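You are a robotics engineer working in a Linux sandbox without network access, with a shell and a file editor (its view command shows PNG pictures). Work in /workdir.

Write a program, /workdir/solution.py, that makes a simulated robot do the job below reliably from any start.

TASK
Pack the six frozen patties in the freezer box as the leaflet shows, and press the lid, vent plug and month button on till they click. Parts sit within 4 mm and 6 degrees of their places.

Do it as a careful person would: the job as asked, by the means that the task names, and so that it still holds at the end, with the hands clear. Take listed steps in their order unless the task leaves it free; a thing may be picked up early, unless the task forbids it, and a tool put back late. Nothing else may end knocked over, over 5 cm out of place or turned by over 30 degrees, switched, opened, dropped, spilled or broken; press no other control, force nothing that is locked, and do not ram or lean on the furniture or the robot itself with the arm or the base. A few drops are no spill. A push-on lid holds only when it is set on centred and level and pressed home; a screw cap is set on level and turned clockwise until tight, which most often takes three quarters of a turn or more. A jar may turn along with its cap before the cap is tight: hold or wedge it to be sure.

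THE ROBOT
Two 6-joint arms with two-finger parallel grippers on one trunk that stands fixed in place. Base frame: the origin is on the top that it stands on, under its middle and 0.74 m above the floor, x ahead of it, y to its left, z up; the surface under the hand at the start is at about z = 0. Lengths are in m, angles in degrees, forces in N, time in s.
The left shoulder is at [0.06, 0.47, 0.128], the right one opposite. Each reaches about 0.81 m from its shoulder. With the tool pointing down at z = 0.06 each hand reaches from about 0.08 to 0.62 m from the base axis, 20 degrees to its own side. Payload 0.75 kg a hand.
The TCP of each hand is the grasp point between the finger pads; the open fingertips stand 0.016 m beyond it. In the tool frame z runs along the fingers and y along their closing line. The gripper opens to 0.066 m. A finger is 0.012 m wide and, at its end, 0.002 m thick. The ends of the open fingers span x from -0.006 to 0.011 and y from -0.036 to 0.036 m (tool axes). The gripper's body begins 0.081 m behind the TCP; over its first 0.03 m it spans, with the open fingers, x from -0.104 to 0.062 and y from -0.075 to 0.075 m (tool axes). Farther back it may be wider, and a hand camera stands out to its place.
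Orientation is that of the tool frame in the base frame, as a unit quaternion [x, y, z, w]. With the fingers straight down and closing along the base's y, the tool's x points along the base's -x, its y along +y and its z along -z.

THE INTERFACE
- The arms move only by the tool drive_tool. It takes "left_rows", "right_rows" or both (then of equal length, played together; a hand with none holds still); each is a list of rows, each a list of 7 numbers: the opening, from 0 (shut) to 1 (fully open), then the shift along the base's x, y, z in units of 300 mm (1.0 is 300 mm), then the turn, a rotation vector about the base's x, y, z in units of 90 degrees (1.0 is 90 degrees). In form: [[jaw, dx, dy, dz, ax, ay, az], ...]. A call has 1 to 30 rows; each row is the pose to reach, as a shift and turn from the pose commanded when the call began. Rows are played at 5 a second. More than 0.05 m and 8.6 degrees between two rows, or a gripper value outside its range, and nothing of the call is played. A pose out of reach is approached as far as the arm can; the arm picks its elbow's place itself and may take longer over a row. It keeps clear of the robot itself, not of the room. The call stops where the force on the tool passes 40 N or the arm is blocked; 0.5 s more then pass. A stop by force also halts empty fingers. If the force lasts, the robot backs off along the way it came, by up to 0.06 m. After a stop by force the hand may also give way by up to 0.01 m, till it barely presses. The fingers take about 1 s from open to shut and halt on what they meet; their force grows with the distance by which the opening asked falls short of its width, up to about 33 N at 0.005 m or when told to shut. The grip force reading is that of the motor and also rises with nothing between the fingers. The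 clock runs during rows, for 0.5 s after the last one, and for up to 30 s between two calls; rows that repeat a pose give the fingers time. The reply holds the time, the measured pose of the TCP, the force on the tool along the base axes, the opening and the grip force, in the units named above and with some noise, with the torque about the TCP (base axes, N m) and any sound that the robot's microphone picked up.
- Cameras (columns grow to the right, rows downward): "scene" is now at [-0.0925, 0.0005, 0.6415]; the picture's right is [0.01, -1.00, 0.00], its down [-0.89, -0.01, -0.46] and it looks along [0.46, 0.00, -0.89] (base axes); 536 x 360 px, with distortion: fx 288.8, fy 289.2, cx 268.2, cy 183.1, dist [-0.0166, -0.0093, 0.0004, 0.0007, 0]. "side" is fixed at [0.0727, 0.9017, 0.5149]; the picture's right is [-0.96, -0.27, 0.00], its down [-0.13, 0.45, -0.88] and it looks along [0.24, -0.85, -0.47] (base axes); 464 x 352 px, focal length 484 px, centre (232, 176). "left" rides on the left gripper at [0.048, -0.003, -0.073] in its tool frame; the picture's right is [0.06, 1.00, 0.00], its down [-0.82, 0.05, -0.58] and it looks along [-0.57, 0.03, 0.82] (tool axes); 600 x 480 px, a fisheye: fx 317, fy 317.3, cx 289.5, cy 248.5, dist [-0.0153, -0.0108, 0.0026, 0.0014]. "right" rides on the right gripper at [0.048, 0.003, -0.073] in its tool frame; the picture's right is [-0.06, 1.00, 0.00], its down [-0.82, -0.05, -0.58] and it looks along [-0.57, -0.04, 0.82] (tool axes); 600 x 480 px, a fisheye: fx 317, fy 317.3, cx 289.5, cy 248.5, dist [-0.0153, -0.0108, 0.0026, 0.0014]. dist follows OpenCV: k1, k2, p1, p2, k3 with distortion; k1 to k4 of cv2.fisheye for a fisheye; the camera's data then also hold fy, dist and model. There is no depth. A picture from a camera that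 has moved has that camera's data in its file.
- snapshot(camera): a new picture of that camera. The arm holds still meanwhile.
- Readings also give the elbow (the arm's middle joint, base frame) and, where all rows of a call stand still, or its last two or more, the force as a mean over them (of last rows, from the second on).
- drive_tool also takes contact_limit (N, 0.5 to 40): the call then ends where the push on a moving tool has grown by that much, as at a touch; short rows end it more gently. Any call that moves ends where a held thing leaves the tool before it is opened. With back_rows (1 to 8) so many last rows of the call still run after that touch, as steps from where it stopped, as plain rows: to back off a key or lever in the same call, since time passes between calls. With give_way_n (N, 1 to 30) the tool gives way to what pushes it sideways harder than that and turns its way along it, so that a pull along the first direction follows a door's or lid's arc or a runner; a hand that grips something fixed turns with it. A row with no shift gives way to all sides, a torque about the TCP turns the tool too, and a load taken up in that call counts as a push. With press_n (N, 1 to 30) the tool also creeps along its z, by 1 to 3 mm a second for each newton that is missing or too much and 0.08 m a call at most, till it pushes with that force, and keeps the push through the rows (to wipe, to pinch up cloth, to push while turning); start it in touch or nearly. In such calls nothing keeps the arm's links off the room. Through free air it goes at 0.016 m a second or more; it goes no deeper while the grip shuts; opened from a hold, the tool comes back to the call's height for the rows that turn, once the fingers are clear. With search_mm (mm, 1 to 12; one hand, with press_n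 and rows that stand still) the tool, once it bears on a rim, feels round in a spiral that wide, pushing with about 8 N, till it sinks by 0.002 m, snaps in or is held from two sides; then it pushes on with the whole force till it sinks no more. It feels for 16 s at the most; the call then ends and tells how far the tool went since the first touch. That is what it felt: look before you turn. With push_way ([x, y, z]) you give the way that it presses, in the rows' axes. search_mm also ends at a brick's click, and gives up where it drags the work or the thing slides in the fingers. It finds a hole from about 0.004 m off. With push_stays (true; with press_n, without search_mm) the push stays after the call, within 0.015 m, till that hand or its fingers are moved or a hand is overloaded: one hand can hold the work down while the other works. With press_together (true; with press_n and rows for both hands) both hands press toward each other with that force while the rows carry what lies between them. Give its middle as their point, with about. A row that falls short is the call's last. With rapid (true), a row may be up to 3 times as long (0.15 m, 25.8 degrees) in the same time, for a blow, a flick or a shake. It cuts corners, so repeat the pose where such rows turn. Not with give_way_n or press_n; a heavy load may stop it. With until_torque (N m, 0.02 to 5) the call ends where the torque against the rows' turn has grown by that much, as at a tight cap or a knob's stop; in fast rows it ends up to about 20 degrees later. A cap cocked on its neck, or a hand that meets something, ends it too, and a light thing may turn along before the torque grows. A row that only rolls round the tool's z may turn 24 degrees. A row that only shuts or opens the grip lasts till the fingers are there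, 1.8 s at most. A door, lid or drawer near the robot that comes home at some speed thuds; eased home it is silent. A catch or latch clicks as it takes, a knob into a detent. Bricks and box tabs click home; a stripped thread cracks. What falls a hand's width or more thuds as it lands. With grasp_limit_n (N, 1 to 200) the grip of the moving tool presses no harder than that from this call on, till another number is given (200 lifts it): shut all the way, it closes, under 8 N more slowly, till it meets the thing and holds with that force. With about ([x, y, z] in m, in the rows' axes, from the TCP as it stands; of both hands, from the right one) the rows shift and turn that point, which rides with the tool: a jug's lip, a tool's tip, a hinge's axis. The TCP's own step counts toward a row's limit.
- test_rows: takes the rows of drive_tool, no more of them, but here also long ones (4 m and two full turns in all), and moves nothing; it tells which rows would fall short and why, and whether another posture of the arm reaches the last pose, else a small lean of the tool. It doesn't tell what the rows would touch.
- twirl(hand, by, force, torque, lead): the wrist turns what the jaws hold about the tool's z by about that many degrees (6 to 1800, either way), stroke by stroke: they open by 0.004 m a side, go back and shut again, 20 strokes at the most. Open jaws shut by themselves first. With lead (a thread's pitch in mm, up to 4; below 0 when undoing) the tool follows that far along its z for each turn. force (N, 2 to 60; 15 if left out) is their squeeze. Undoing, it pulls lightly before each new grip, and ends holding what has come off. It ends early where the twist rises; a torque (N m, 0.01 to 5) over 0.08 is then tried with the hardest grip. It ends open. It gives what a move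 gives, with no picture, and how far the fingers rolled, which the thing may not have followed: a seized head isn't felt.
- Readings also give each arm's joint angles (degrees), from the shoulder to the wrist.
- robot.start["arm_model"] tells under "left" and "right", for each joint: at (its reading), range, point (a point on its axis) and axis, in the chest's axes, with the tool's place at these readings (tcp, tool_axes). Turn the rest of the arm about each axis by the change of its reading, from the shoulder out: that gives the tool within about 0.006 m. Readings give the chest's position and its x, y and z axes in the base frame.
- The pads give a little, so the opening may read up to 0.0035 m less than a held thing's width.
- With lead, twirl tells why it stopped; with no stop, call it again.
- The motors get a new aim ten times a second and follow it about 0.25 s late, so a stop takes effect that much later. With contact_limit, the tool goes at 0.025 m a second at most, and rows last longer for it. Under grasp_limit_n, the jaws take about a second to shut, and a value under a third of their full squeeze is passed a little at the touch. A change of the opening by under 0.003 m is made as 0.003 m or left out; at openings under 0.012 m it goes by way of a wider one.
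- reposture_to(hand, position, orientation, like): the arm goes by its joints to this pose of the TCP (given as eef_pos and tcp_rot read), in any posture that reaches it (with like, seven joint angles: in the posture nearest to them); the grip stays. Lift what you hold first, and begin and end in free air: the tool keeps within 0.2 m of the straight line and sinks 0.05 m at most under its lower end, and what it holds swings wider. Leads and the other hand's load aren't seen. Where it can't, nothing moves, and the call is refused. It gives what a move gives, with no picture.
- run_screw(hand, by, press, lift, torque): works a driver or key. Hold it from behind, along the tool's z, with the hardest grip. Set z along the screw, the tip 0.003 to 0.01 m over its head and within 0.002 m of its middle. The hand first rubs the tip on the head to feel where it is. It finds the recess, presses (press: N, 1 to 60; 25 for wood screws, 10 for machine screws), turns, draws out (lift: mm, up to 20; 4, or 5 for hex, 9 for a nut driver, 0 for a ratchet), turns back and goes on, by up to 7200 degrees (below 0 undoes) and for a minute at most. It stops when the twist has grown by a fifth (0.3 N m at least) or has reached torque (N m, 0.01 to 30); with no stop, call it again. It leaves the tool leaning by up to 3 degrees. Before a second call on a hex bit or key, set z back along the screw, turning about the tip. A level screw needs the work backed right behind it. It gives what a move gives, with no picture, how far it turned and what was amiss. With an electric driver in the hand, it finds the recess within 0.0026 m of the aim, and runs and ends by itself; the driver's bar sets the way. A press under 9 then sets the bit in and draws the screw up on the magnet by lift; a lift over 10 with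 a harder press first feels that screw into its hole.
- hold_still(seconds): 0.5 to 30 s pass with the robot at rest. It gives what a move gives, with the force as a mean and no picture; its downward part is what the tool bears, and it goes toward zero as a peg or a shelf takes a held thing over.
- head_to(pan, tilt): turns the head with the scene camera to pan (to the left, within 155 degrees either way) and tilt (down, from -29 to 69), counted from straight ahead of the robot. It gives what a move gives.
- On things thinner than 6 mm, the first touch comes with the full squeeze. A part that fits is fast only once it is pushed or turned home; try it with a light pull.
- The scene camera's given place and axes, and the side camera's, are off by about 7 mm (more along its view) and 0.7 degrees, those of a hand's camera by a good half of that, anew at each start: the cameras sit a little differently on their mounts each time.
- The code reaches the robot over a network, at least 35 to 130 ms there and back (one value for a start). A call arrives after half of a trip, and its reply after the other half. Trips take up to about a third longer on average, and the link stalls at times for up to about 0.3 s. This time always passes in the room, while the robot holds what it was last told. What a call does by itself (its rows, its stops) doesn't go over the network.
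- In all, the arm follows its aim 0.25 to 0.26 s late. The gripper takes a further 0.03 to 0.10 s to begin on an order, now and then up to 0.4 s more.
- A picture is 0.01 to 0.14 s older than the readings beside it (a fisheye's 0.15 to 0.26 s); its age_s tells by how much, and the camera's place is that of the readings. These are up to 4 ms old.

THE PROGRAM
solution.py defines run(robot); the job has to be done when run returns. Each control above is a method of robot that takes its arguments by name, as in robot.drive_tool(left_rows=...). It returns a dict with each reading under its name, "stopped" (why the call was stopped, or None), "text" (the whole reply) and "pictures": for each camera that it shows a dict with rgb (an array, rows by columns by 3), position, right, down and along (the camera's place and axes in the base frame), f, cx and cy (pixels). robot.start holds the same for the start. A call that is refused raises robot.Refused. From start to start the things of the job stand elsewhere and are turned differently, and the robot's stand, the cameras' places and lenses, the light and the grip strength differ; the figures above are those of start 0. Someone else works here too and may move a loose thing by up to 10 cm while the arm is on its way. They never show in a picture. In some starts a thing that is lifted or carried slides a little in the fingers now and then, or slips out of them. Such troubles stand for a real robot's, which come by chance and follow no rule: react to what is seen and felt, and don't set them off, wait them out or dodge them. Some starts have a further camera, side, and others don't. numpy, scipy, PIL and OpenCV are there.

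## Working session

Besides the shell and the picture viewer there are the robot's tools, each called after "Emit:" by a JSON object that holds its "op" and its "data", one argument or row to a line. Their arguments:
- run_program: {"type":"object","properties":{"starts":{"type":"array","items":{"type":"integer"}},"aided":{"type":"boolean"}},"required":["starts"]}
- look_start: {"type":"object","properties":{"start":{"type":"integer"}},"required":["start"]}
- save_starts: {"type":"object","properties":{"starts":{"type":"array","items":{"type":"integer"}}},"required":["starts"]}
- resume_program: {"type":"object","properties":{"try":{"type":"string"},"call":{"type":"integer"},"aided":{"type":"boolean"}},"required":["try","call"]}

Start 0 reads:
time_s: 0.0
left_eef_pos: [0.3438, 0.0782, 0.2292]
left_tcp_rot: [0.002, 1.0, 0.007, -0.005]
left_ft_force: [0.0, -0.9, 0.8]
left_moment: [0.0, 0.0, 0.01]
left_opening: 0.066
left_gripper_force: 0.1
left_joint angles: [54.1, 28.2, 0.0, 49.3, 0.0, 103.4, 53.8]
left_elbow: [0.1739, 0.313, 0.364]
right_eef_pos: [0.2948, -0.1947, 0.2981]
right_tcp_rot: [-0.003, 1.0, -0.004, -0.004]
right_ft_force: [-0.5, -1.2, -0.3]
right_moment: [0.04, -0.02, 0.0]
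right_opening: 0.066
right_gripper_force: 0.0
right_joint angles: [49.5, 2.7, 0.0, 73.2, 0.0, 104.9, 49.1]
right_elbow: [0.1081, -0.4138, 0.425]
chest position: [0.0002, 0.0002, 0.1278]
chest axes: [[1.0, 0.0004, 0.0], [-0.0004, 1.0, 0.0], [0.0, 0.0, 1.0]]
head pan, tilt: [0.4, 62.5]
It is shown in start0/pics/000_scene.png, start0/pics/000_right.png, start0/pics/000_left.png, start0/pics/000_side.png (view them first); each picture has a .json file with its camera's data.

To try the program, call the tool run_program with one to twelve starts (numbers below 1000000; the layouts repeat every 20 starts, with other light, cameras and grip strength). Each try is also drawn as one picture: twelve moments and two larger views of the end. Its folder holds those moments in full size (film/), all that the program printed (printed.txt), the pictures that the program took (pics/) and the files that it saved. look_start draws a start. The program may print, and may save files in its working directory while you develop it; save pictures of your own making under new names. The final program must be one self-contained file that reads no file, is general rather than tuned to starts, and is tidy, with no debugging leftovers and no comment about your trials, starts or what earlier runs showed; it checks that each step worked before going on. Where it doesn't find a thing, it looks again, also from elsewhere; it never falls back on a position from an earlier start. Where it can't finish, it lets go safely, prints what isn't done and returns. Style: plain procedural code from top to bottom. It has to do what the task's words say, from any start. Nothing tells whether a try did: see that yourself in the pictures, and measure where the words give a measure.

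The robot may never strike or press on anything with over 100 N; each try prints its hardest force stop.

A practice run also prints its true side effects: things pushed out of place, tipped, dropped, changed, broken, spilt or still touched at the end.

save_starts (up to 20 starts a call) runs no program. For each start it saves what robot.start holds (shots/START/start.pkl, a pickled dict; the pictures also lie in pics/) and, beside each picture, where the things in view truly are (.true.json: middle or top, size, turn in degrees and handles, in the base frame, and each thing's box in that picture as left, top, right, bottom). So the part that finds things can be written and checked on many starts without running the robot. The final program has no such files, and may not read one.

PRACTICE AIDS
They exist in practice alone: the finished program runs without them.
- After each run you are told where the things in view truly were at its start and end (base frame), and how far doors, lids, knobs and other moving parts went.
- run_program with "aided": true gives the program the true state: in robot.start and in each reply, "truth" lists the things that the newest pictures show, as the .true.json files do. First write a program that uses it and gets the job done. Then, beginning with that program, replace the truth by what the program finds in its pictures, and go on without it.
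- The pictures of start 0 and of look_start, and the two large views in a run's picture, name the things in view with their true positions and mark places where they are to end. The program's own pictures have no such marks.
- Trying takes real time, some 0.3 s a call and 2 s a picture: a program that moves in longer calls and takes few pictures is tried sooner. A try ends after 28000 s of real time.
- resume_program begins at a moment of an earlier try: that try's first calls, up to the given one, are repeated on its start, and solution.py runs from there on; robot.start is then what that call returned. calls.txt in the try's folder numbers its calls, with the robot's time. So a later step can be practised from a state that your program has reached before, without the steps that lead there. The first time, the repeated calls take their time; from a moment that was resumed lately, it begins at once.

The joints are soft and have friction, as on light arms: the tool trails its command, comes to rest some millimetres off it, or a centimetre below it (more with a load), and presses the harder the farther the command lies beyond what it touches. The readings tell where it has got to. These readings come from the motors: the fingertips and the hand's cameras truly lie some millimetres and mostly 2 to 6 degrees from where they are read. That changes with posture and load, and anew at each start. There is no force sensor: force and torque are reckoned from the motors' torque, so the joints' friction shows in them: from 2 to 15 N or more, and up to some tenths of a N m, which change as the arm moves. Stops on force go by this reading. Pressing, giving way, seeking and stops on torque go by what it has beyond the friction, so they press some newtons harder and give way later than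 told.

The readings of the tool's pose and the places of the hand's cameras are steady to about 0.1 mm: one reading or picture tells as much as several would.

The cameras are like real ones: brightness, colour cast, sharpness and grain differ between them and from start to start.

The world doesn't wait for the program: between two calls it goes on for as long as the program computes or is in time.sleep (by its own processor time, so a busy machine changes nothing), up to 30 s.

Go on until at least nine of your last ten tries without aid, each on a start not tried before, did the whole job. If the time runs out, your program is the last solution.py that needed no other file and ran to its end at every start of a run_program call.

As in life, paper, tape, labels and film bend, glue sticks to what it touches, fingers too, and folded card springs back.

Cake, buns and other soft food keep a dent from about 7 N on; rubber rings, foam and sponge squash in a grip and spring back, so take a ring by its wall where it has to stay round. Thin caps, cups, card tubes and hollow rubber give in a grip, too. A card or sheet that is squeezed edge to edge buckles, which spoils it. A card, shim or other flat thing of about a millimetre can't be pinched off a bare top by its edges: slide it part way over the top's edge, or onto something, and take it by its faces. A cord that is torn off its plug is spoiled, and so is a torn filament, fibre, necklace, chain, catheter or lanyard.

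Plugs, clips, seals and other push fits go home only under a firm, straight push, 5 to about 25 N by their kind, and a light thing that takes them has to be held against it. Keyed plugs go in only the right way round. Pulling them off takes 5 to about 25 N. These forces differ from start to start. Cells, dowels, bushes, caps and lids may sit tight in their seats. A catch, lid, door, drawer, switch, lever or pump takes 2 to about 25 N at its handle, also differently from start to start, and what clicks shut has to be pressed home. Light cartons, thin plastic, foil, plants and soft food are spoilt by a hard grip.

```bash
cd /workdir; ls -laR . | head -50; cat start0/pics/*.json; nproc; python3 -V
```

```text
.:
total 16
drwxr-xr-x  4 agent agent 4096 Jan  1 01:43 .
drwxr-xr-x 22 root  root  4096 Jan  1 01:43 ..
drwxr-xr-x  2 agent agent 4096 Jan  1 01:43 pics
drwxr-xr-x  3 agent agent 4096 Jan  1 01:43 start0

./pics:
total 8
drwxr-xr-x 2 agent agent 4096 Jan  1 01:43 .
drwxr-xr-x 4 agent agent 4096 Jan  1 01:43 ..

./start0:
total 12
drwxr-xr-x 3 agent agent 4096 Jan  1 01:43 .
drwxr-xr-x 4 agent agent 4096 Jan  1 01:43 ..
drwxr-xr-x 2 agent agent 4096 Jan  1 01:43 pics

./start0/pics:
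total 1412
drwxr-xr-x 2 agent agent   4096 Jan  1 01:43 .
drwxr-xr-x 3 agent agent   4096 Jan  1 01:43 ..
-rw-r--r-- 1 agent agent    272 Jan  1  1970 000_left.json
-rw-r--r-- 1 agent agent 457854 Jan  1  1970 000_left.png
-rw-r--r-- 1 agent agent    276 Jan  1  1970 000_right.json
-rw-r--r-- 1 agent agent 396325 Jan  1  1970 000_right.png
-rw-r--r-- 1 agent agent    273 Jan  1  1970 000_scene.json
-rw-r--r-- 1 agent agent 305231 Jan  1  1970 000_scene.png
-rw-r--r-- 1 agent agent    199 Jan  1  1970 000_side.json
-rw-r--r-- 1 agent agent 255920 Jan  1  1970 000_side.png
{"position": [0.2962, 0.0739, 0.3033], "right": [-0.0549, 0.9985, 0.0128], "down": [0.8222, 0.038, 0.568], "along": [0.5666, 0.0417, -0.823], "f": 317.0, "cx": 289.5, "cy": 248.5, "fy": 317.3, "dist": [-0.0153, -0.0108, 0.0026, 0.0014], "model": "fisheye", "age_s": 0.167}{"position": [0.2486, -0.1901, 0.3715], "right": [0.0545, 0.9984, -0.0112], "down": [0.8212, -0.0384, 0.5693], "along": [0.568, -0.0403, -0.822], "f": 317.0, "cx": 289.5, "cy": 248.5, "fy": 317.3, "dist": [-0.0153, -0.0108, 0.0026, 0.0014], "model": "fisheye", "age_s": 0.194}{"position": [-0.0925, 0.0005, 0.6415], "right": [0.0079, -1.0, 0.0], "down": [-0.8869, -0.007, -0.462], "along": [0.4619, 0.0036, -0.8869], "f": 288.8, "cx": 268.2, "cy": 183.1, "fy": 289.2, "dist": [-0.0166, -0.0093, 0.0004, 0.0007, 0], "model": "radial", "age_s": 0.044}{"position": [0.0727, 0.9017, 0.5149], "right": [-0.9636, -0.2674, 0.0], "down": [-0.1261, 0.4544, -0.8818], "along": [0.2358, -0.8497, -0.4716], "f": 483.6, "cx": 232.0, "cy": 176.0, "age_s": 0.071}2
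Python 3.13.15
```

View /workdir/start0/pics/000_scene.png

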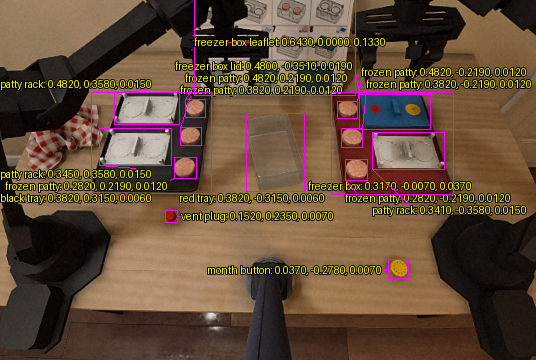

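View /workdir/start0/pics/000_right.png

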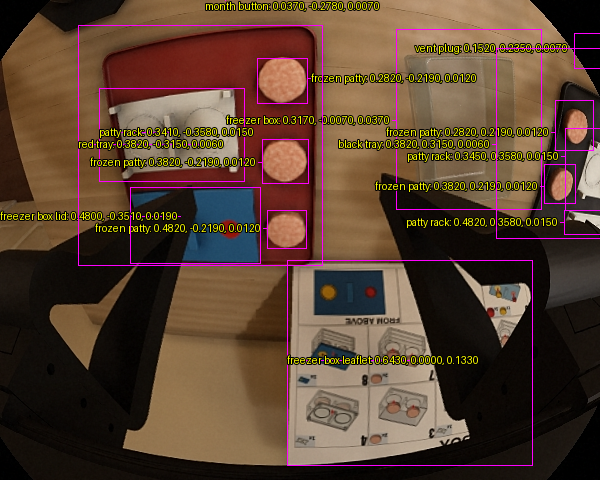

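View /workdir/start0/pics/000_left.png

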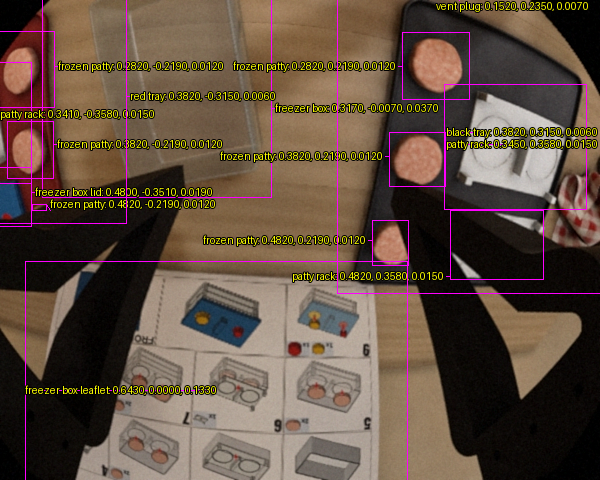

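View /workdir/start0/pics/000_side.png

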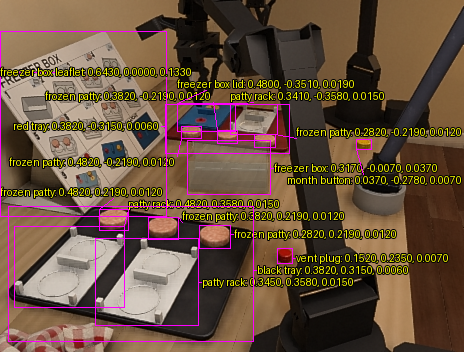

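Emit:
{"op": "save_starts", "data": {
  "starts": [0,1,2,3,4,5,6,7,8,9,10,11,12,13,14,15,16,17,18,19]
}}

```text
shots/0: start.pkl, pics/000_scene.true.json, pics/000_right.true.json, pics/000_left.true.json, pics/000_side.true.json
shots/1: start.pkl, pics/000_scene.true.json, pics/000_right.true.json, pics/000_left.true.json, pics/000_side.true.json
shots/2: start.pkl, pics/000_scene.true.json, pics/000_right.true.json, pics/000_left.true.json, pics/000_side.true.json
shots/3: start.pkl, pics/000_scene.true.json, pics/000_right.true.json, pics/000_left.true.json, pics/000_side.true.json
shots/4: start.pkl, pics/000_scene.true.json, pics/000_right.true.json, pics/000_left.true.json, pics/000_side.true.json
shots/5: start.pkl, pics/000_scene.true.json, pics/000_right.true.json, pics/000_left.true.json, pics/000_side.true.json
shots/6: start.pkl, pics/000_scene.true.json, pics/000_right.true.json, pics/000_left.true.json, pics/000_side.true.json
shots/7: start.pkl, pics/000_scene.true.json, pics/000_right.true.json, pics/000_left.true.json, pics/000_side.true.json
shots/8: start.pkl, pics/000_scene.true.json, pics/000_right.true.json, pics/000_left.true.json, pics/000_side.true.json
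shots/9: start.pkl, pics/000_scene.true.json, pics/000_right.true.json, pics/000_left.true.json, pics/000_side.true.json
shots/10: start.pkl, pics/000_scene.true.json, pics/000_right.true.json, pics/000_left.true.json, pics/000_side.true.json
shots/11: start.pkl, pics/000_scene.true.json, pics/000_right.true.json, pics/000_left.true.json, pics/000_side.true.json
shots/12: start.pkl, pics/000_scene.true.json, pics/000_right.true.json, pics/000_left.true.json, pics/000_side.true.json
shots/13: start.pkl, pics/000_scene.true.json, pics/000_right.true.json, pics/000_left.true.json, pics/000_side.true.json
shots/14: start.pkl, pics/000_scene.true.json, pics/000_right.true.json, pics/000_left.true.json, pics/000_side.true.json
shots/15: start.pkl, pics/000_scene.true.json, pics/000_right.true.json, pics/000_left.true.json, pics/000_side.true.json
shots/16: start.pkl, pics/000_scene.true.json, pics/000_right.true.json, pics/000_left.true.json, pics/000_side.true.json
shots/17: start.pkl, pics/000_scene.true.json, pics/000_right.true.json, pics/000_left.true.json, pics/000_side.true.json
shots/18: start.pkl, pics/000_scene.true.json, pics/000_right.true.json, pics/000_left.true.json, pics/000_side.true.json
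shots/19: start.pkl, pics/000_scene.true.json, pics/000_right.true.json, pics/000_left.true.json, pics/000_side.true.json
```

```bash
cd /workdir; ls -R shots/0 shots/1; cat shots/0/pics/000_scene.true.json; echo; python3 -c "
import pickle
s=pickle.load(open('shots/0/start.pkl','rb'))
for k,v in s.items():
    if k=='pictures':
        for c,p in v.items(): print(c,{a:(b.shape if hasattr(b,'shape') and b.ndim>1 else b) for a,b in p.items()})
    else: print(k,repr(v))
"; pip list 2>/dev/null
```

```text
shots/0:
pics
start.pkl

shots/0/pics:
000_left.json
000_left.png
000_left.true.json
000_right.json
000_right.png
000_right.true.json
000_scene.json
000_scene.png
000_scene.true.json
000_side.json
000_side.png
000_side.true.json

shots/1:
pics
start.pkl

shots/1/pics:
000_left.json
000_left.png
000_left.true.json
000_right.json
000_right.png
000_right.true.json
000_scene.json
000_scene.png
000_scene.true.json
000_side.json
000_side.png
000_side.true.json
{"time_s": 0.0, "things": [{"name": "freezer box", "centre": [0.317, -0.007, 0.037], "size": [0.172, 0.11, 0.073], "yaw": 12.0, "tilt": 0, "foot_top_z": [0.0, 0.073], "box": [246, 113, 304, 191]}, {"name": "patty rack", "centre": [0.345, 0.358, 0.015], "size": [0.163, 0.101, 0.022], "yaw": -90.0, "tilt": 0, "foot_top_z": [0.004, 0.026], "box": [99, 128, 171, 165]}, {"name": "frozen patty", "centre": [0.282, 0.219, 0.012], "size": [0.054, 0.053, 0.016], "yaw": -90.0, "tilt": 0, "foot_top_z": [0.004, 0.02], "box": [174, 157, 196, 178]}, {"name": "frozen patty", "centre": [0.382, 0.219, 0.012], "size": [0.054, 0.053, 0.016], "yaw": 40.0, "tilt": 0, "foot_top_z": [0.004, 0.02], "box": [180, 127, 201, 145]}, {"name": "patty rack", "centre": [0.482, 0.358, 0.015], "size": [0.163, 0.101, 0.022], "yaw": -90.0, "tilt": 0, "foot_top_z":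 [0.004, 0.026], "box": [114, 92, 179, 124]}, {"name": "frozen patty", "centre": [0.482, 0.219, 0.012], "size": [0.054, 0.053, 0.016], "yaw": -20.0, "tilt": 0, "foot_top_z": [0.004, 0.02], "box": [185, 99, 205, 117]}, {"name": "frozen patty", "centre": [0.282, -0.219, 0.012], "size": [0.054, 0.053, 0.016], "yaw": 110.0, "tilt": 0, "foot_top_z": [0.004, 0.02], "box": [345, 159, 367, 180]}, {"name": "patty rack", "centre": [0.341, -0.358, 0.015], "size": [0.163, 0.101, 0.022], "yaw": -90.0, "tilt": 0, "foot_top_z": [0.004, 0.026], "box": [372, 132, 444, 169]}, {"name": "frozen patty", "centre": [0.382, -0.219, 0.012], "size": [0.054, 0.053, 0.016], "yaw": 50.0, "tilt": 0, "foot_top_z": [0.004, 0.02], "box": [341, 128, 362, 147]}, {"name": "frozen patty", "centre": [0.482, -0.219, 0.012], "size": [0.054, 0.053, 0.016], "yaw": -180.0, "tilt": 0, "foot_top_z": [0.004, 0.02], "box": [337, 101, 357, 118]}, {"name": "freezer box lid", "centre": [0.48, -0.351, 0.019], "size": [0.18, 0.118, 0.029], "yaw": -90.0, "tilt": 0, "foot_top_z": [0.004, 0.033], "box": [359, 94, 430, 129]}, {"name": "vent plug", "centre": [0.152, 0.235, 0.007], "size": [0.024, 0.024, 0.014], "yaw": -84.0, "tilt": 0, "foot_top_z": [0.0, 0.015], "box": [165, 210, 177, 222]}, {"name": "month button", "centre": [0.037, -0.278, 0.007], "size": [0.036, 0.036, 0.014], "yaw": 132.0, "tilt": 0, "foot_top_z": [0.0, 0.015], "box": [388, 259, 408, 278]}, {"name": "red tray", "centre": [0.382, -0.315, 0.006], "size": [0.27, 0.33, 0.012], "yaw": -90.0, "tilt": 0, "foot_top_z": [0.0, 0.012], "box": [331, 92, 453, 194]}, {"name": "black tray", "centre": [0.382, 0.315, 0.006], "size": [0.27, 0.33, 0.012], "yaw": -90.0, "tilt": 0, "foot_top_z": [0.0, 0.012], "box": [91, 92, 211, 193]}, {"name": "freezer box leaflet", "centre":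 [0.643, 0.0, 0.133], "size": [0.42, 0.193, 0.265], "yaw": -90.0, "tilt": 0, "foot_top_z": [0.0, 0.265], "box": [194, -7, 355, 95]}]}
stopped None
text 'time_s: 0.0\nleft_eef_pos: [0.3438, 0.0782, 0.2292]\nleft_tcp_rot: [0.002, 1.0, 0.007, -0.005]\nleft_ft_force: [0.0, -0.9, 0.8]\nleft_moment: [0.0, 0.0, 0.01]\nleft_opening: 0.066\nleft_gripper_force: 0.1\nleft_joint angles: [54.1, 28.2, 0.0, 49.3, 0.0, 103.4, 53.8]\nleft_elbow: [0.1739, 0.313, 0.364]\nright_eef_pos: [0.2948, -0.1947, 0.2981]\nright_tcp_rot: [-0.003, 1.0, -0.004, -0.004]\nright_ft_force: [-0.5, -1.2, -0.3]\nright_moment: [0.04, -0.02, 0.0]\nright_opening: 0.066\nright_gripper_force: 0.0\nright_joint angles: [49.5, 2.7, 0.0, 73.2, 0.0, 104.9, 49.1]\nright_elbow: [0.1081, -0.4138, 0.425]\nchest position: [0.0002, 0.0002, 0.1278]\nchest axes: [[1.0, 0.0004, 0.0], [-0.0004, 1.0, 0.0], [0.0, 0.0, 1.0]]\nhead pan, tilt: [0.4, 62.5]'
time_s 0.0
left_eef_pos [0.3438, 0.0782, 0.2292]
left_tcp_rot [0.002, 1.0, 0.007, -0.005]
left_ft_force [0.0, -0.9, 0.8]
left_moment [0.0, 0.0, 0.01]
left_opening 0.066
left_gripper_force 0.1
left_joint angles [54.1, 28.2, 0.0, 49.3, 0.0, 103.4, 53.8]
left_elbow [0.1739, 0.313, 0.364]
right_eef_pos [0.2948, -0.1947, 0.2981]
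right_tcp_rot [-0.003, 1.0, -0.004, -0.004]
right_ft_force [-0.5, -1.2, -0.3]
right_moment [0.04, -0.02, 0.0]
right_opening 0.066
right_gripper_force 0.0
right_joint angles [49.5, 2.7, 0.0, 73.2, 0.0, 104.9, 49.1]
right_elbow [0.1081, -0.4138, 0.425]
chest position [0.0002, 0.0002, 0.1278]
chest axes [[1.0, 0.0004, 0.0], [-0.0004, 1.0, 0.0], [0.0, 0.0, 1.0]]
head pan, tilt [0.4, 62.5]
scene {'position': array([-9.250e-02,  5.000e-04,  6.415e-01]), 'right': array([ 0.0079, -1.    ,  0.    ]), 'down': array([-0.8869, -0.007 , -0.462 ]), 'along': array([ 0.4619,  0.0036, -0.8869]), 'f': 288.8, 'cx': 268.2, 'cy': 183.1, 'fy': 289.2, 'dist': array([-0.0166, -0.0093,  0.0004,  0.0007,  0.    ]), 'model': 'radial', 'age_s': 0.044, 'rgb': (360, 536, 3)}
right {'position': array([ 0.2486, -0.1901,  0.3715]), 'right': array([ 0.0545,  0.9984, -0.0112]), 'down': array([ 0.8212, -0.0384,  0.5693]), 'along': array([ 0.568 , -0.0403, -0.822 ]), 'f': 317.0, 'cx': 289.5, 'cy': 248.5, 'fy': 317.3, 'dist': array([-0.0153, -0.0108,  0.0026,  0.0014]), 'model': 'fisheye', 'age_s': 0.194, 'rgb': (480, 600, 3)}
left {'position': array([0.2962, 0.0739, 0.3033]), 'right': array([-0.0549,  0.9985,  0.0128]), 'down': array([0.8222, 0.038 , 0.568 ]), 'along': array([ 0.5666,  0.0417, -0.823 ]), 'f': 317.0, 'cx': 289.5, 'cy': 248.5, 'fy': 317.3, 'dist': array([-0.0153, -0.0108,  0.0026,  0.0014]), 'model': 'fisheye', 'age_s': 0.167, 'rgb': (480, 600, 3)}
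side {'position': array([0.0727, 0.9017, 0.5149]), 'right': array([-0.9636, -0.2674,  0.    ]), 'down': array([-0.1261,  0.4544, -0.8818]), 'along': array([ 0.2358, -0.8497, -0.4716]), 'f': 483.6, 'cx': 232.0, 'cy': 176.0, 'age_s': 0.071, 'rgb': (352, 464, 3)}
arm_model {'left': {'at': [54.08, 28.24, 0.0, 49.32, 0.05, 103.44, 53.78], 'range': [[-175.0, 175.0], [-104.0, 70.0], [0.0, 0.0], [2.0, 178.0], [-175.0, 175.0], [-105.0, 126.0], [-175.0, 175.0]], 'point': [[0.06, 0.47, -0.048], [0.06, 0.47, 0.0], [0.06, 0.47, 0.0], [0.174, 0.3126, 0.2362], [0.2886, 0.1544, 0.2793], [0.3459, 0.0753, 0.3008], [0.3448, 0.0768, 0.1961]], 'axis': [[0.0, 0.0, -1.0], [0.8098, 0.5867, 0.0], [0.0, 0.0, 0.0], [0.8098, 0.5867, 0.0], [-0.5729, 0.7908, -0.2155], [0.8099, 0.5865, -0.0008], [0.0108, -0.0135, 0.9999]], 'slides': [False, False, False, False, False, False, False], 'tcp': [0.3438, 0.078, 0.1011], 'tool_axes': [[-0.9999, 0.0045, 0.0101], [0.0047, 0.9999, 0.0135], [-0.01, 0.0135, -0.9999]]}, 'right': {'at': [49.5, 2.68, 0.0, 73.21, 0.04, 104.87, 49.12], 'range': [[-175.0, 175.0], [-104.0, 70.0], [0.0, 0.0], [2.0, 178.0], [-175.0, 175.0], [-105.0, 126.0], [-175.0, 175.0]], 'point': [[0.06, -0.47, -0.048], [0.06, -0.47, 0.0], [0.06, -0.47, 0.0], [0.1077, -0.4141, 0.2969], [0.2337, -0.2666, 0.3457], [0.2967, -0.1929, 0.3701], [0.2957, -0.1939, 0.2653]], 'axis': [[0.0, 0.0, 1.0], [-0.7605, 0.6494, 0.0], [0.0, 0.0, 0.0], [-0.7605, 0.6494, 0.0], [0.6298, 0.7375, 0.2438], [-0.7606, 0.6493, 0.0007], [-0.0091, -0.0096, -0.9999]], 'slides': [False, False, False, False, False, False, False], 'tcp': [0.2949, -0.1948, 0.1703], 'tool_axes': [[-0.9999, -0.006, 0.0083], [-0.0061, 0.9999, -0.0095], [-0.0083, -0.0096, -0.9999]]}}
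```

```bash
cd /workdir; python3 -c "
import json,glob
for s in range(20):
    T={}
    for c in ['scene','left','right','side']:
        try: d=json.load(open(f'shots/{s}/pics/000_{c}.true.json'))
        except: continue
        for t in d['things']: T[(t['name'],tuple(t['centre']))]=t
    print('---',s)
    for k,t in T.items():
        print('  ',t['name'],t['centre'],t['size'],t['yaw'],t['foot_top_z'], [k for k in t if k not in('name','centre','size','yaw','tilt','foot_top_z','box')])
" > layouts.txt; head -120 layouts.txt
python3 -c "
from PIL import Image
W=Image.new('RGB',(536*3,360*4))
for j in range(2):
  W=Image.new('RGB',(536*3,360*4))
  for i in range(12):
    s=j*12+i
    if s>19: break
    W.paste(Image.open(f'/workdir/shots/{s}/pics/000_scene.png'),((i%3)*536,(i//3)*360))
  W.save(f'/workdir/m{j}.png')
"
```

```text
--- 0
   freezer box [0.317, -0.007, 0.037] [0.172, 0.11, 0.073] 12.0 [0.0, 0.073] []
   patty rack [0.345, 0.358, 0.015] [0.163, 0.101, 0.022] -90.0 [0.004, 0.026] []
   frozen patty [0.282, 0.219, 0.012] [0.054, 0.053, 0.016] -90.0 [0.004, 0.02] []
   frozen patty [0.382, 0.219, 0.012] [0.054, 0.053, 0.016] 40.0 [0.004, 0.02] []
   patty rack [0.482, 0.358, 0.015] [0.163, 0.101, 0.022] -90.0 [0.004, 0.026] []
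   frozen patty [0.482, 0.219, 0.012] [0.054, 0.053, 0.016] -20.0 [0.004, 0.02] []
   frozen patty [0.282, -0.219, 0.012] [0.054, 0.053, 0.016] 110.0 [0.004, 0.02] []
   patty rack [0.341, -0.358, 0.015] [0.163, 0.101, 0.022] -90.0 [0.004, 0.026] []
   frozen patty [0.382, -0.219, 0.012] [0.054, 0.053, 0.016] 50.0 [0.004, 0.02] []
   frozen patty [0.482, -0.219, 0.012] [0.054, 0.053, 0.016] -180.0 [0.004, 0.02] []
   freezer box lid [0.48, -0.351, 0.019] [0.18, 0.118, 0.029] -90.0 [0.004, 0.033] []
   vent plug [0.152, 0.235, 0.007] [0.024, 0.024, 0.014] -84.0 [0.0, 0.015] []
   month button [0.037, -0.278, 0.007] [0.036, 0.036, 0.014] 132.0 [0.0, 0.015] []
   red tray [0.382, -0.315, 0.006] [0.27, 0.33, 0.012] -90.0 [0.0, 0.012] []
   black tray [0.382, 0.315, 0.006] [0.27, 0.33, 0.012] -90.0 [0.0, 0.012] []
   freezer box leaflet [0.643, 0.0, 0.133] [0.42, 0.193, 0.265] -90.0 [0.0, 0.265] []
--- 1
   freezer box [0.335, 0.017, 0.037] [0.172, 0.11, 0.073] 137.0 [0.0, 0.073] []
   patty rack [0.295, 0.408, 0.015] [0.163, 0.101, 0.022] -90.0 [0.004, 0.026] []
   frozen patty [0.232, 0.269, 0.012] [0.054, 0.053, 0.016] -90.0 [0.004, 0.02] []
   frozen patty [0.332, 0.269, 0.012] [0.054, 0.053, 0.016] 40.0 [0.004, 0.02] []
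   patty rack [0.432, 0.408, 0.015] [0.163, 0.101, 0.022] -90.0 [0.004, 0.026] []
   frozen patty [0.432, 0.269, 0.012] [0.054, 0.053, 0.016] -20.0 [0.004, 0.02] []
   frozen patty [0.232, -0.169, 0.012] [0.054, 0.053, 0.016] 110.0 [0.004, 0.02] []
   patty rack [0.291, -0.308, 0.015] [0.163, 0.101, 0.022] -90.0 [0.004, 0.026] []
   frozen patty [0.332, -0.169, 0.012] [0.054, 0.053, 0.016] 50.0 [0.004, 0.02] []
   frozen patty [0.432, -0.169, 0.012] [0.054, 0.053, 0.016] -180.0 [0.004, 0.02] []
   freezer box lid [0.43, -0.301, 0.019] [0.18, 0.118, 0.029] -90.0 [0.004, 0.033] []
   vent plug [0.072, 0.282, 0.007] [0.024, 0.024, 0.014] -40.0 [0.0, 0.015] []
   month button [0.028, -0.241, 0.007] [0.036, 0.036, 0.014] -112.0 [0.0, 0.015] []
   red tray [0.332, -0.265, 0.006] [0.27, 0.33, 0.012] -90.0 [0.0, 0.012] []
   freezer box leaflet [0.593, 0.05, 0.133] [0.42, 0.193, 0.265] -90.0 [0.0, 0.265] []
   black tray [0.332, 0.365, 0.006] [0.27, 0.33, 0.012] -90.0 [0.0, 0.012] []
--- 2
   freezer box [0.209, 0.017, 0.037] [0.172, 0.11, 0.073] -8.0 [0.0, 0.073] []
   patty rack [0.295, 0.408, 0.015] [0.163, 0.101, 0.022] -90.0 [0.004, 0.026] []
   frozen patty [0.232, 0.269, 0.012] [0.054, 0.053, 0.016] -90.0 [0.004, 0.02] []
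   frozen patty [0.332, 0.269, 0.012] [0.054, 0.053, 0.016] 40.0 [0.004, 0.02] []
   patty rack [0.432, 0.408, 0.015] [0.163, 0.101, 0.022] -90.0 [0.004, 0.026] []
   frozen patty [0.432, 0.269, 0.012] [0.054, 0.053, 0.016] -20.0 [0.004, 0.02] []
   frozen patty [0.232, -0.169, 0.012] [0.054, 0.053, 0.016] 110.0 [0.004, 0.02] []
   patty rack [0.291, -0.308, 0.015] [0.163, 0.101, 0.022] -90.0 [0.004, 0.026] []
   frozen patty [0.332, -0.169, 0.012] [0.054, 0.053, 0.016] 50.0 [0.004, 0.02] []
   frozen patty [0.432, -0.169, 0.012] [0.054, 0.053, 0.016] -180.0 [0.004, 0.02] []
   freezer box lid [0.43, -0.301, 0.019] [0.18, 0.118, 0.029] -90.0 [0.004, 0.033] []
   vent plug [0.134, 0.306, 0.007] [0.024, 0.024, 0.014] 125.0 [0.0, 0.015] []
   month button [0.082, -0.28, 0.007] [0.036, 0.036, 0.014] -146.0 [0.0, 0.015] []
   red tray [0.332, -0.265, 0.006] [0.27, 0.33, 0.012] -90.0 [0.0, 0.012] []
   freezer box leaflet [0.593, 0.05, 0.133] [0.42, 0.193, 0.265] -90.0 [0.0, 0.265] []
   black tray [0.332, 0.365, 0.006] [0.27, 0.33, 0.012] -90.0 [0.0, 0.012] []
--- 3
   freezer box [0.265, 0.182, 0.037] [0.172, 0.11, 0.073] 43.0 [0.0, 0.073] []
   patty rack [0.294, 0.505, 0.015] [0.163, 0.101, 0.022] -90.0 [0.004, 0.026] []
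   frozen patty [0.231, 0.365, 0.012] [0.054, 0.053, 0.016] -90.0 [0.004, 0.02] []
   frozen patty [0.331, 0.366, 0.012] [0.054, 0.053, 0.016] 40.0 [0.004, 0.02] []
   patty rack [0.431, 0.505, 0.015] [0.163, 0.101, 0.022] -90.0 [0.004, 0.026] []
   frozen patty [0.431, 0.366, 0.012] [0.054, 0.053, 0.016] -20.0 [0.004, 0.02] []
   frozen patty [0.233, -0.073, 0.012] [0.054, 0.053, 0.016] 110.0 [0.004, 0.02] []
   patty rack [0.293, -0.211, 0.015] [0.163, 0.101, 0.022] -90.0 [0.004, 0.026] []
   frozen patty [0.333, -0.072, 0.012] [0.054, 0.053, 0.016] 50.0 [0.004, 0.02] []
   frozen patty [0.433, -0.072, 0.012] [0.054, 0.053, 0.016] -180.0 [0.004, 0.02] []
   freezer box lid [0.432, -0.204, 0.019] [0.18, 0.118, 0.029] -90.0 [0.004, 0.033] []
   vent plug [0.204, 0.421, 0.011] [0.024, 0.024, 0.014] -54.0 [0.004, 0.019] []
   month button [0.192, -0.256, 0.011] [0.036, 0.036, 0.014] -129.0 [0.004, 0.019] []
   red tray [0.334, -0.168, 0.006] [0.27, 0.33, 0.012] -90.0 [0.0, 0.012] []
   freezer box leaflet [0.594, 0.148, 0.133] [0.42, 0.193, 0.265] -90.0 [0.0, 0.265] []
   black tray [0.331, 0.462, 0.006] [0.27, 0.33, 0.012] -90.0 [0.0, 0.012] []
--- 4
   freezer box [0.337, 0.061, 0.037] [0.172, 0.11, 0.073] -164.0 [0.0, 0.073] []
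   patty rack [0.345, 0.458, 0.015] [0.163, 0.101, 0.022] -90.0 [0.004, 0.026] []
   frozen patty [0.282, 0.319, 0.012] [0.054, 0.053, 0.016] -90.0 [0.004, 0.02] []
   frozen patty [0.382, 0.319, 0.012] [0.054, 0.053, 0.016] 40.0 [0.004, 0.02] []
   patty rack [0.482, 0.458, 0.015] [0.163, 0.101, 0.022] -90.0 [0.004, 0.026] []
   frozen patty [0.482, 0.319, 0.012] [0.054, 0.053, 0.016] -20.0 [0.004, 0.02] []
   frozen patty [0.282, -0.119, 0.012] [0.054, 0.053, 0.016] 110.0 [0.004, 0.02] []
   patty rack [0.341, -0.258, 0.015] [0.163, 0.101, 0.022] -90.0 [0.004, 0.026] []
   frozen patty [0.382, -0.119, 0.012] [0.054, 0.053, 0.016] 50.0 [0.004, 0.02] []
   frozen patty [0.482, -0.119, 0.012] [0.054, 0.053, 0.016] -180.0 [0.004, 0.02] []
   freezer box lid [0.48, -0.251, 0.019] [0.18, 0.118, 0.029] -90.0 [0.004, 0.033] []
   vent plug [0.163, 0.328, 0.007] [0.024, 0.024, 0.014] 118.0 [0.0, 0.015] []
   month button [0.108, -0.183, 0.007] [0.036, 0.036, 0.014] 87.0 [0.0, 0.015] []
   red tray [0.382, -0.215, 0.006] [0.27, 0.33, 0.012] -90.0 [0.0, 0.012] []
   freezer box leaflet [0.643, 0.1, 0.133] [0.42, 0.193, 0.265] -90.0 [0.0, 0.265] []
   black tray [0.382, 0.415, 0.006] [0.27, 0.33, 0.012] -90.0 [0.0, 0.012] []
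--- 5
   freezer box [0.234, 0.168, 0.037] [0.172, 0.11, 0.073] -174.0 [0.0, 0.073] []
   patty rack [0.345, 0.508, 0.015] [0.163, 0.101, 0.022] -90.0 [0.004, 0.026] []
   frozen patty [0.282, 0.369, 0.012] [0.054, 0.053, 0.016] -90.0 [0.004, 0.02] []
   frozen patty [0.382, 0.369, 0.012] [0.054, 0.053, 0.016] 40.0 [0.004, 0.02] []
   patty rack [0.482, 0.508, 0.015] [0.163, 0.101, 0.022] -90.0 [0.004, 0.026] []
   frozen patty [0.482, 0.369, 0.012] [0.054, 0.053, 0.016] -20.0 [0.004, 0.02] []
   frozen patty [0.282, -0.069, 0.012] [0.054, 0.053, 0.016] 110.0 [0.004, 0.02] []
   patty rack [0.341, -0.208, 0.015] [0.163, 0.101, 0.022] -90.0 [0.004, 0.026] []
   frozen patty [0.382, -0.069, 0.012] [0.054, 0.053, 0.016] 50.0 [0.004, 0.02] []
   frozen patty [0.482, -0.069, 0.012] [0.054, 0.053, 0.016] -180.0 [0.004, 0.02] []
   freezer box lid [0.48, -0.201, 0.019] [0.18, 0.118, 0.029] -90.0 [0.004, 0.033] []
   vent plug [0.163, 0.552, 0.007] [0.024, 0.024, 0.014] -19.0 [0.0, 0.015] []
   month button [0.106, -0.093, 0.007] [0.036, 0.036, 0.014] 158.0 [0.0, 0.015] []
   red tray [0.382, -0.165, 0.006] [0.27, 0.33, 0.012] -90.0 [0.0, 0.012] []
   freezer box leaflet [0.643, 0.15, 0.133] [0.42, 0.193, 0.265] -90.0 [0.0, 0.265] []
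   black tray [0.382, 0.465, 0.006] [0.27, 0.33, 0.012] -90.0 [0.0, 0.012] []
--- 6
   freezer box [0.179, 0.097, 0.037] [0.172, 0.11, 0.073] -179.0 [0.0, 0.073] []
   patty rack [0.295, 0.408, 0.015] [0.163, 0.101, 0.022] -90.0 [0.004, 0.026] []
   frozen patty [0.232, 0.269, 0.012] [0.054, 0.053, 0.016] -90.0 [0.004, 0.02] []
   frozen patty [0.332, 0.269, 0.012] [0.054, 0.053, 0.016] 40.0 [0.004, 0.02] []
   patty rack [0.432, 0.408, 0.015] [0.163, 0.101, 0.022] -90.0 [0.004, 0.026] []
   frozen patty [0.432, 0.269, 0.012] [0.054, 0.053, 0.016] -20.0 [0.004, 0.02] []
   frozen patty [0.232, -0.169, 0.012] [0.054, 0.053, 0.016] 110.0 [0.004, 0.02] []
   patty rack [0.291, -0.308, 0.015] [0.163, 0.101, 0.022] -90.0 [0.004, 0.026] []
   frozen patty [0.332, -0.169, 0.012] [0.054, 0.053, 0.016] 50.0 [0.004, 0.02] []
   frozen patty [0.432, -0.169, 0.012] [0.054, 0.053, 0.016] -180.0 [0.004, 0.02] []
   freezer box lid [0.43, -0.301, 0.019] [0.18, 0.118, 0.029] -90.0 [0.004, 0.033] []
   vent plug [0.196, 0.473, 0.011] [0.024, 0.024, 0.014] 135.0 [0.004, 0.019] []
   month button [0.111, -0.232, 0.007] [0.036, 0.036, 0.014] 1.0 [0.0, 0.015] []
   freezer box leaflet [0.593, 0.05, 0.133] [0.42, 0.193, 0.265] -90.0 [0.0, 0.265] []
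   red tray [0.332, -0.265, 0.006] [0.27, 0.33, 0.012] -90.0 [0.0, 0.012] []
   black tray [0.332, 0.365, 0.006] [0.27, 0.33, 0.012] -90.0 [0.0, 0.012] []
--- 7
```

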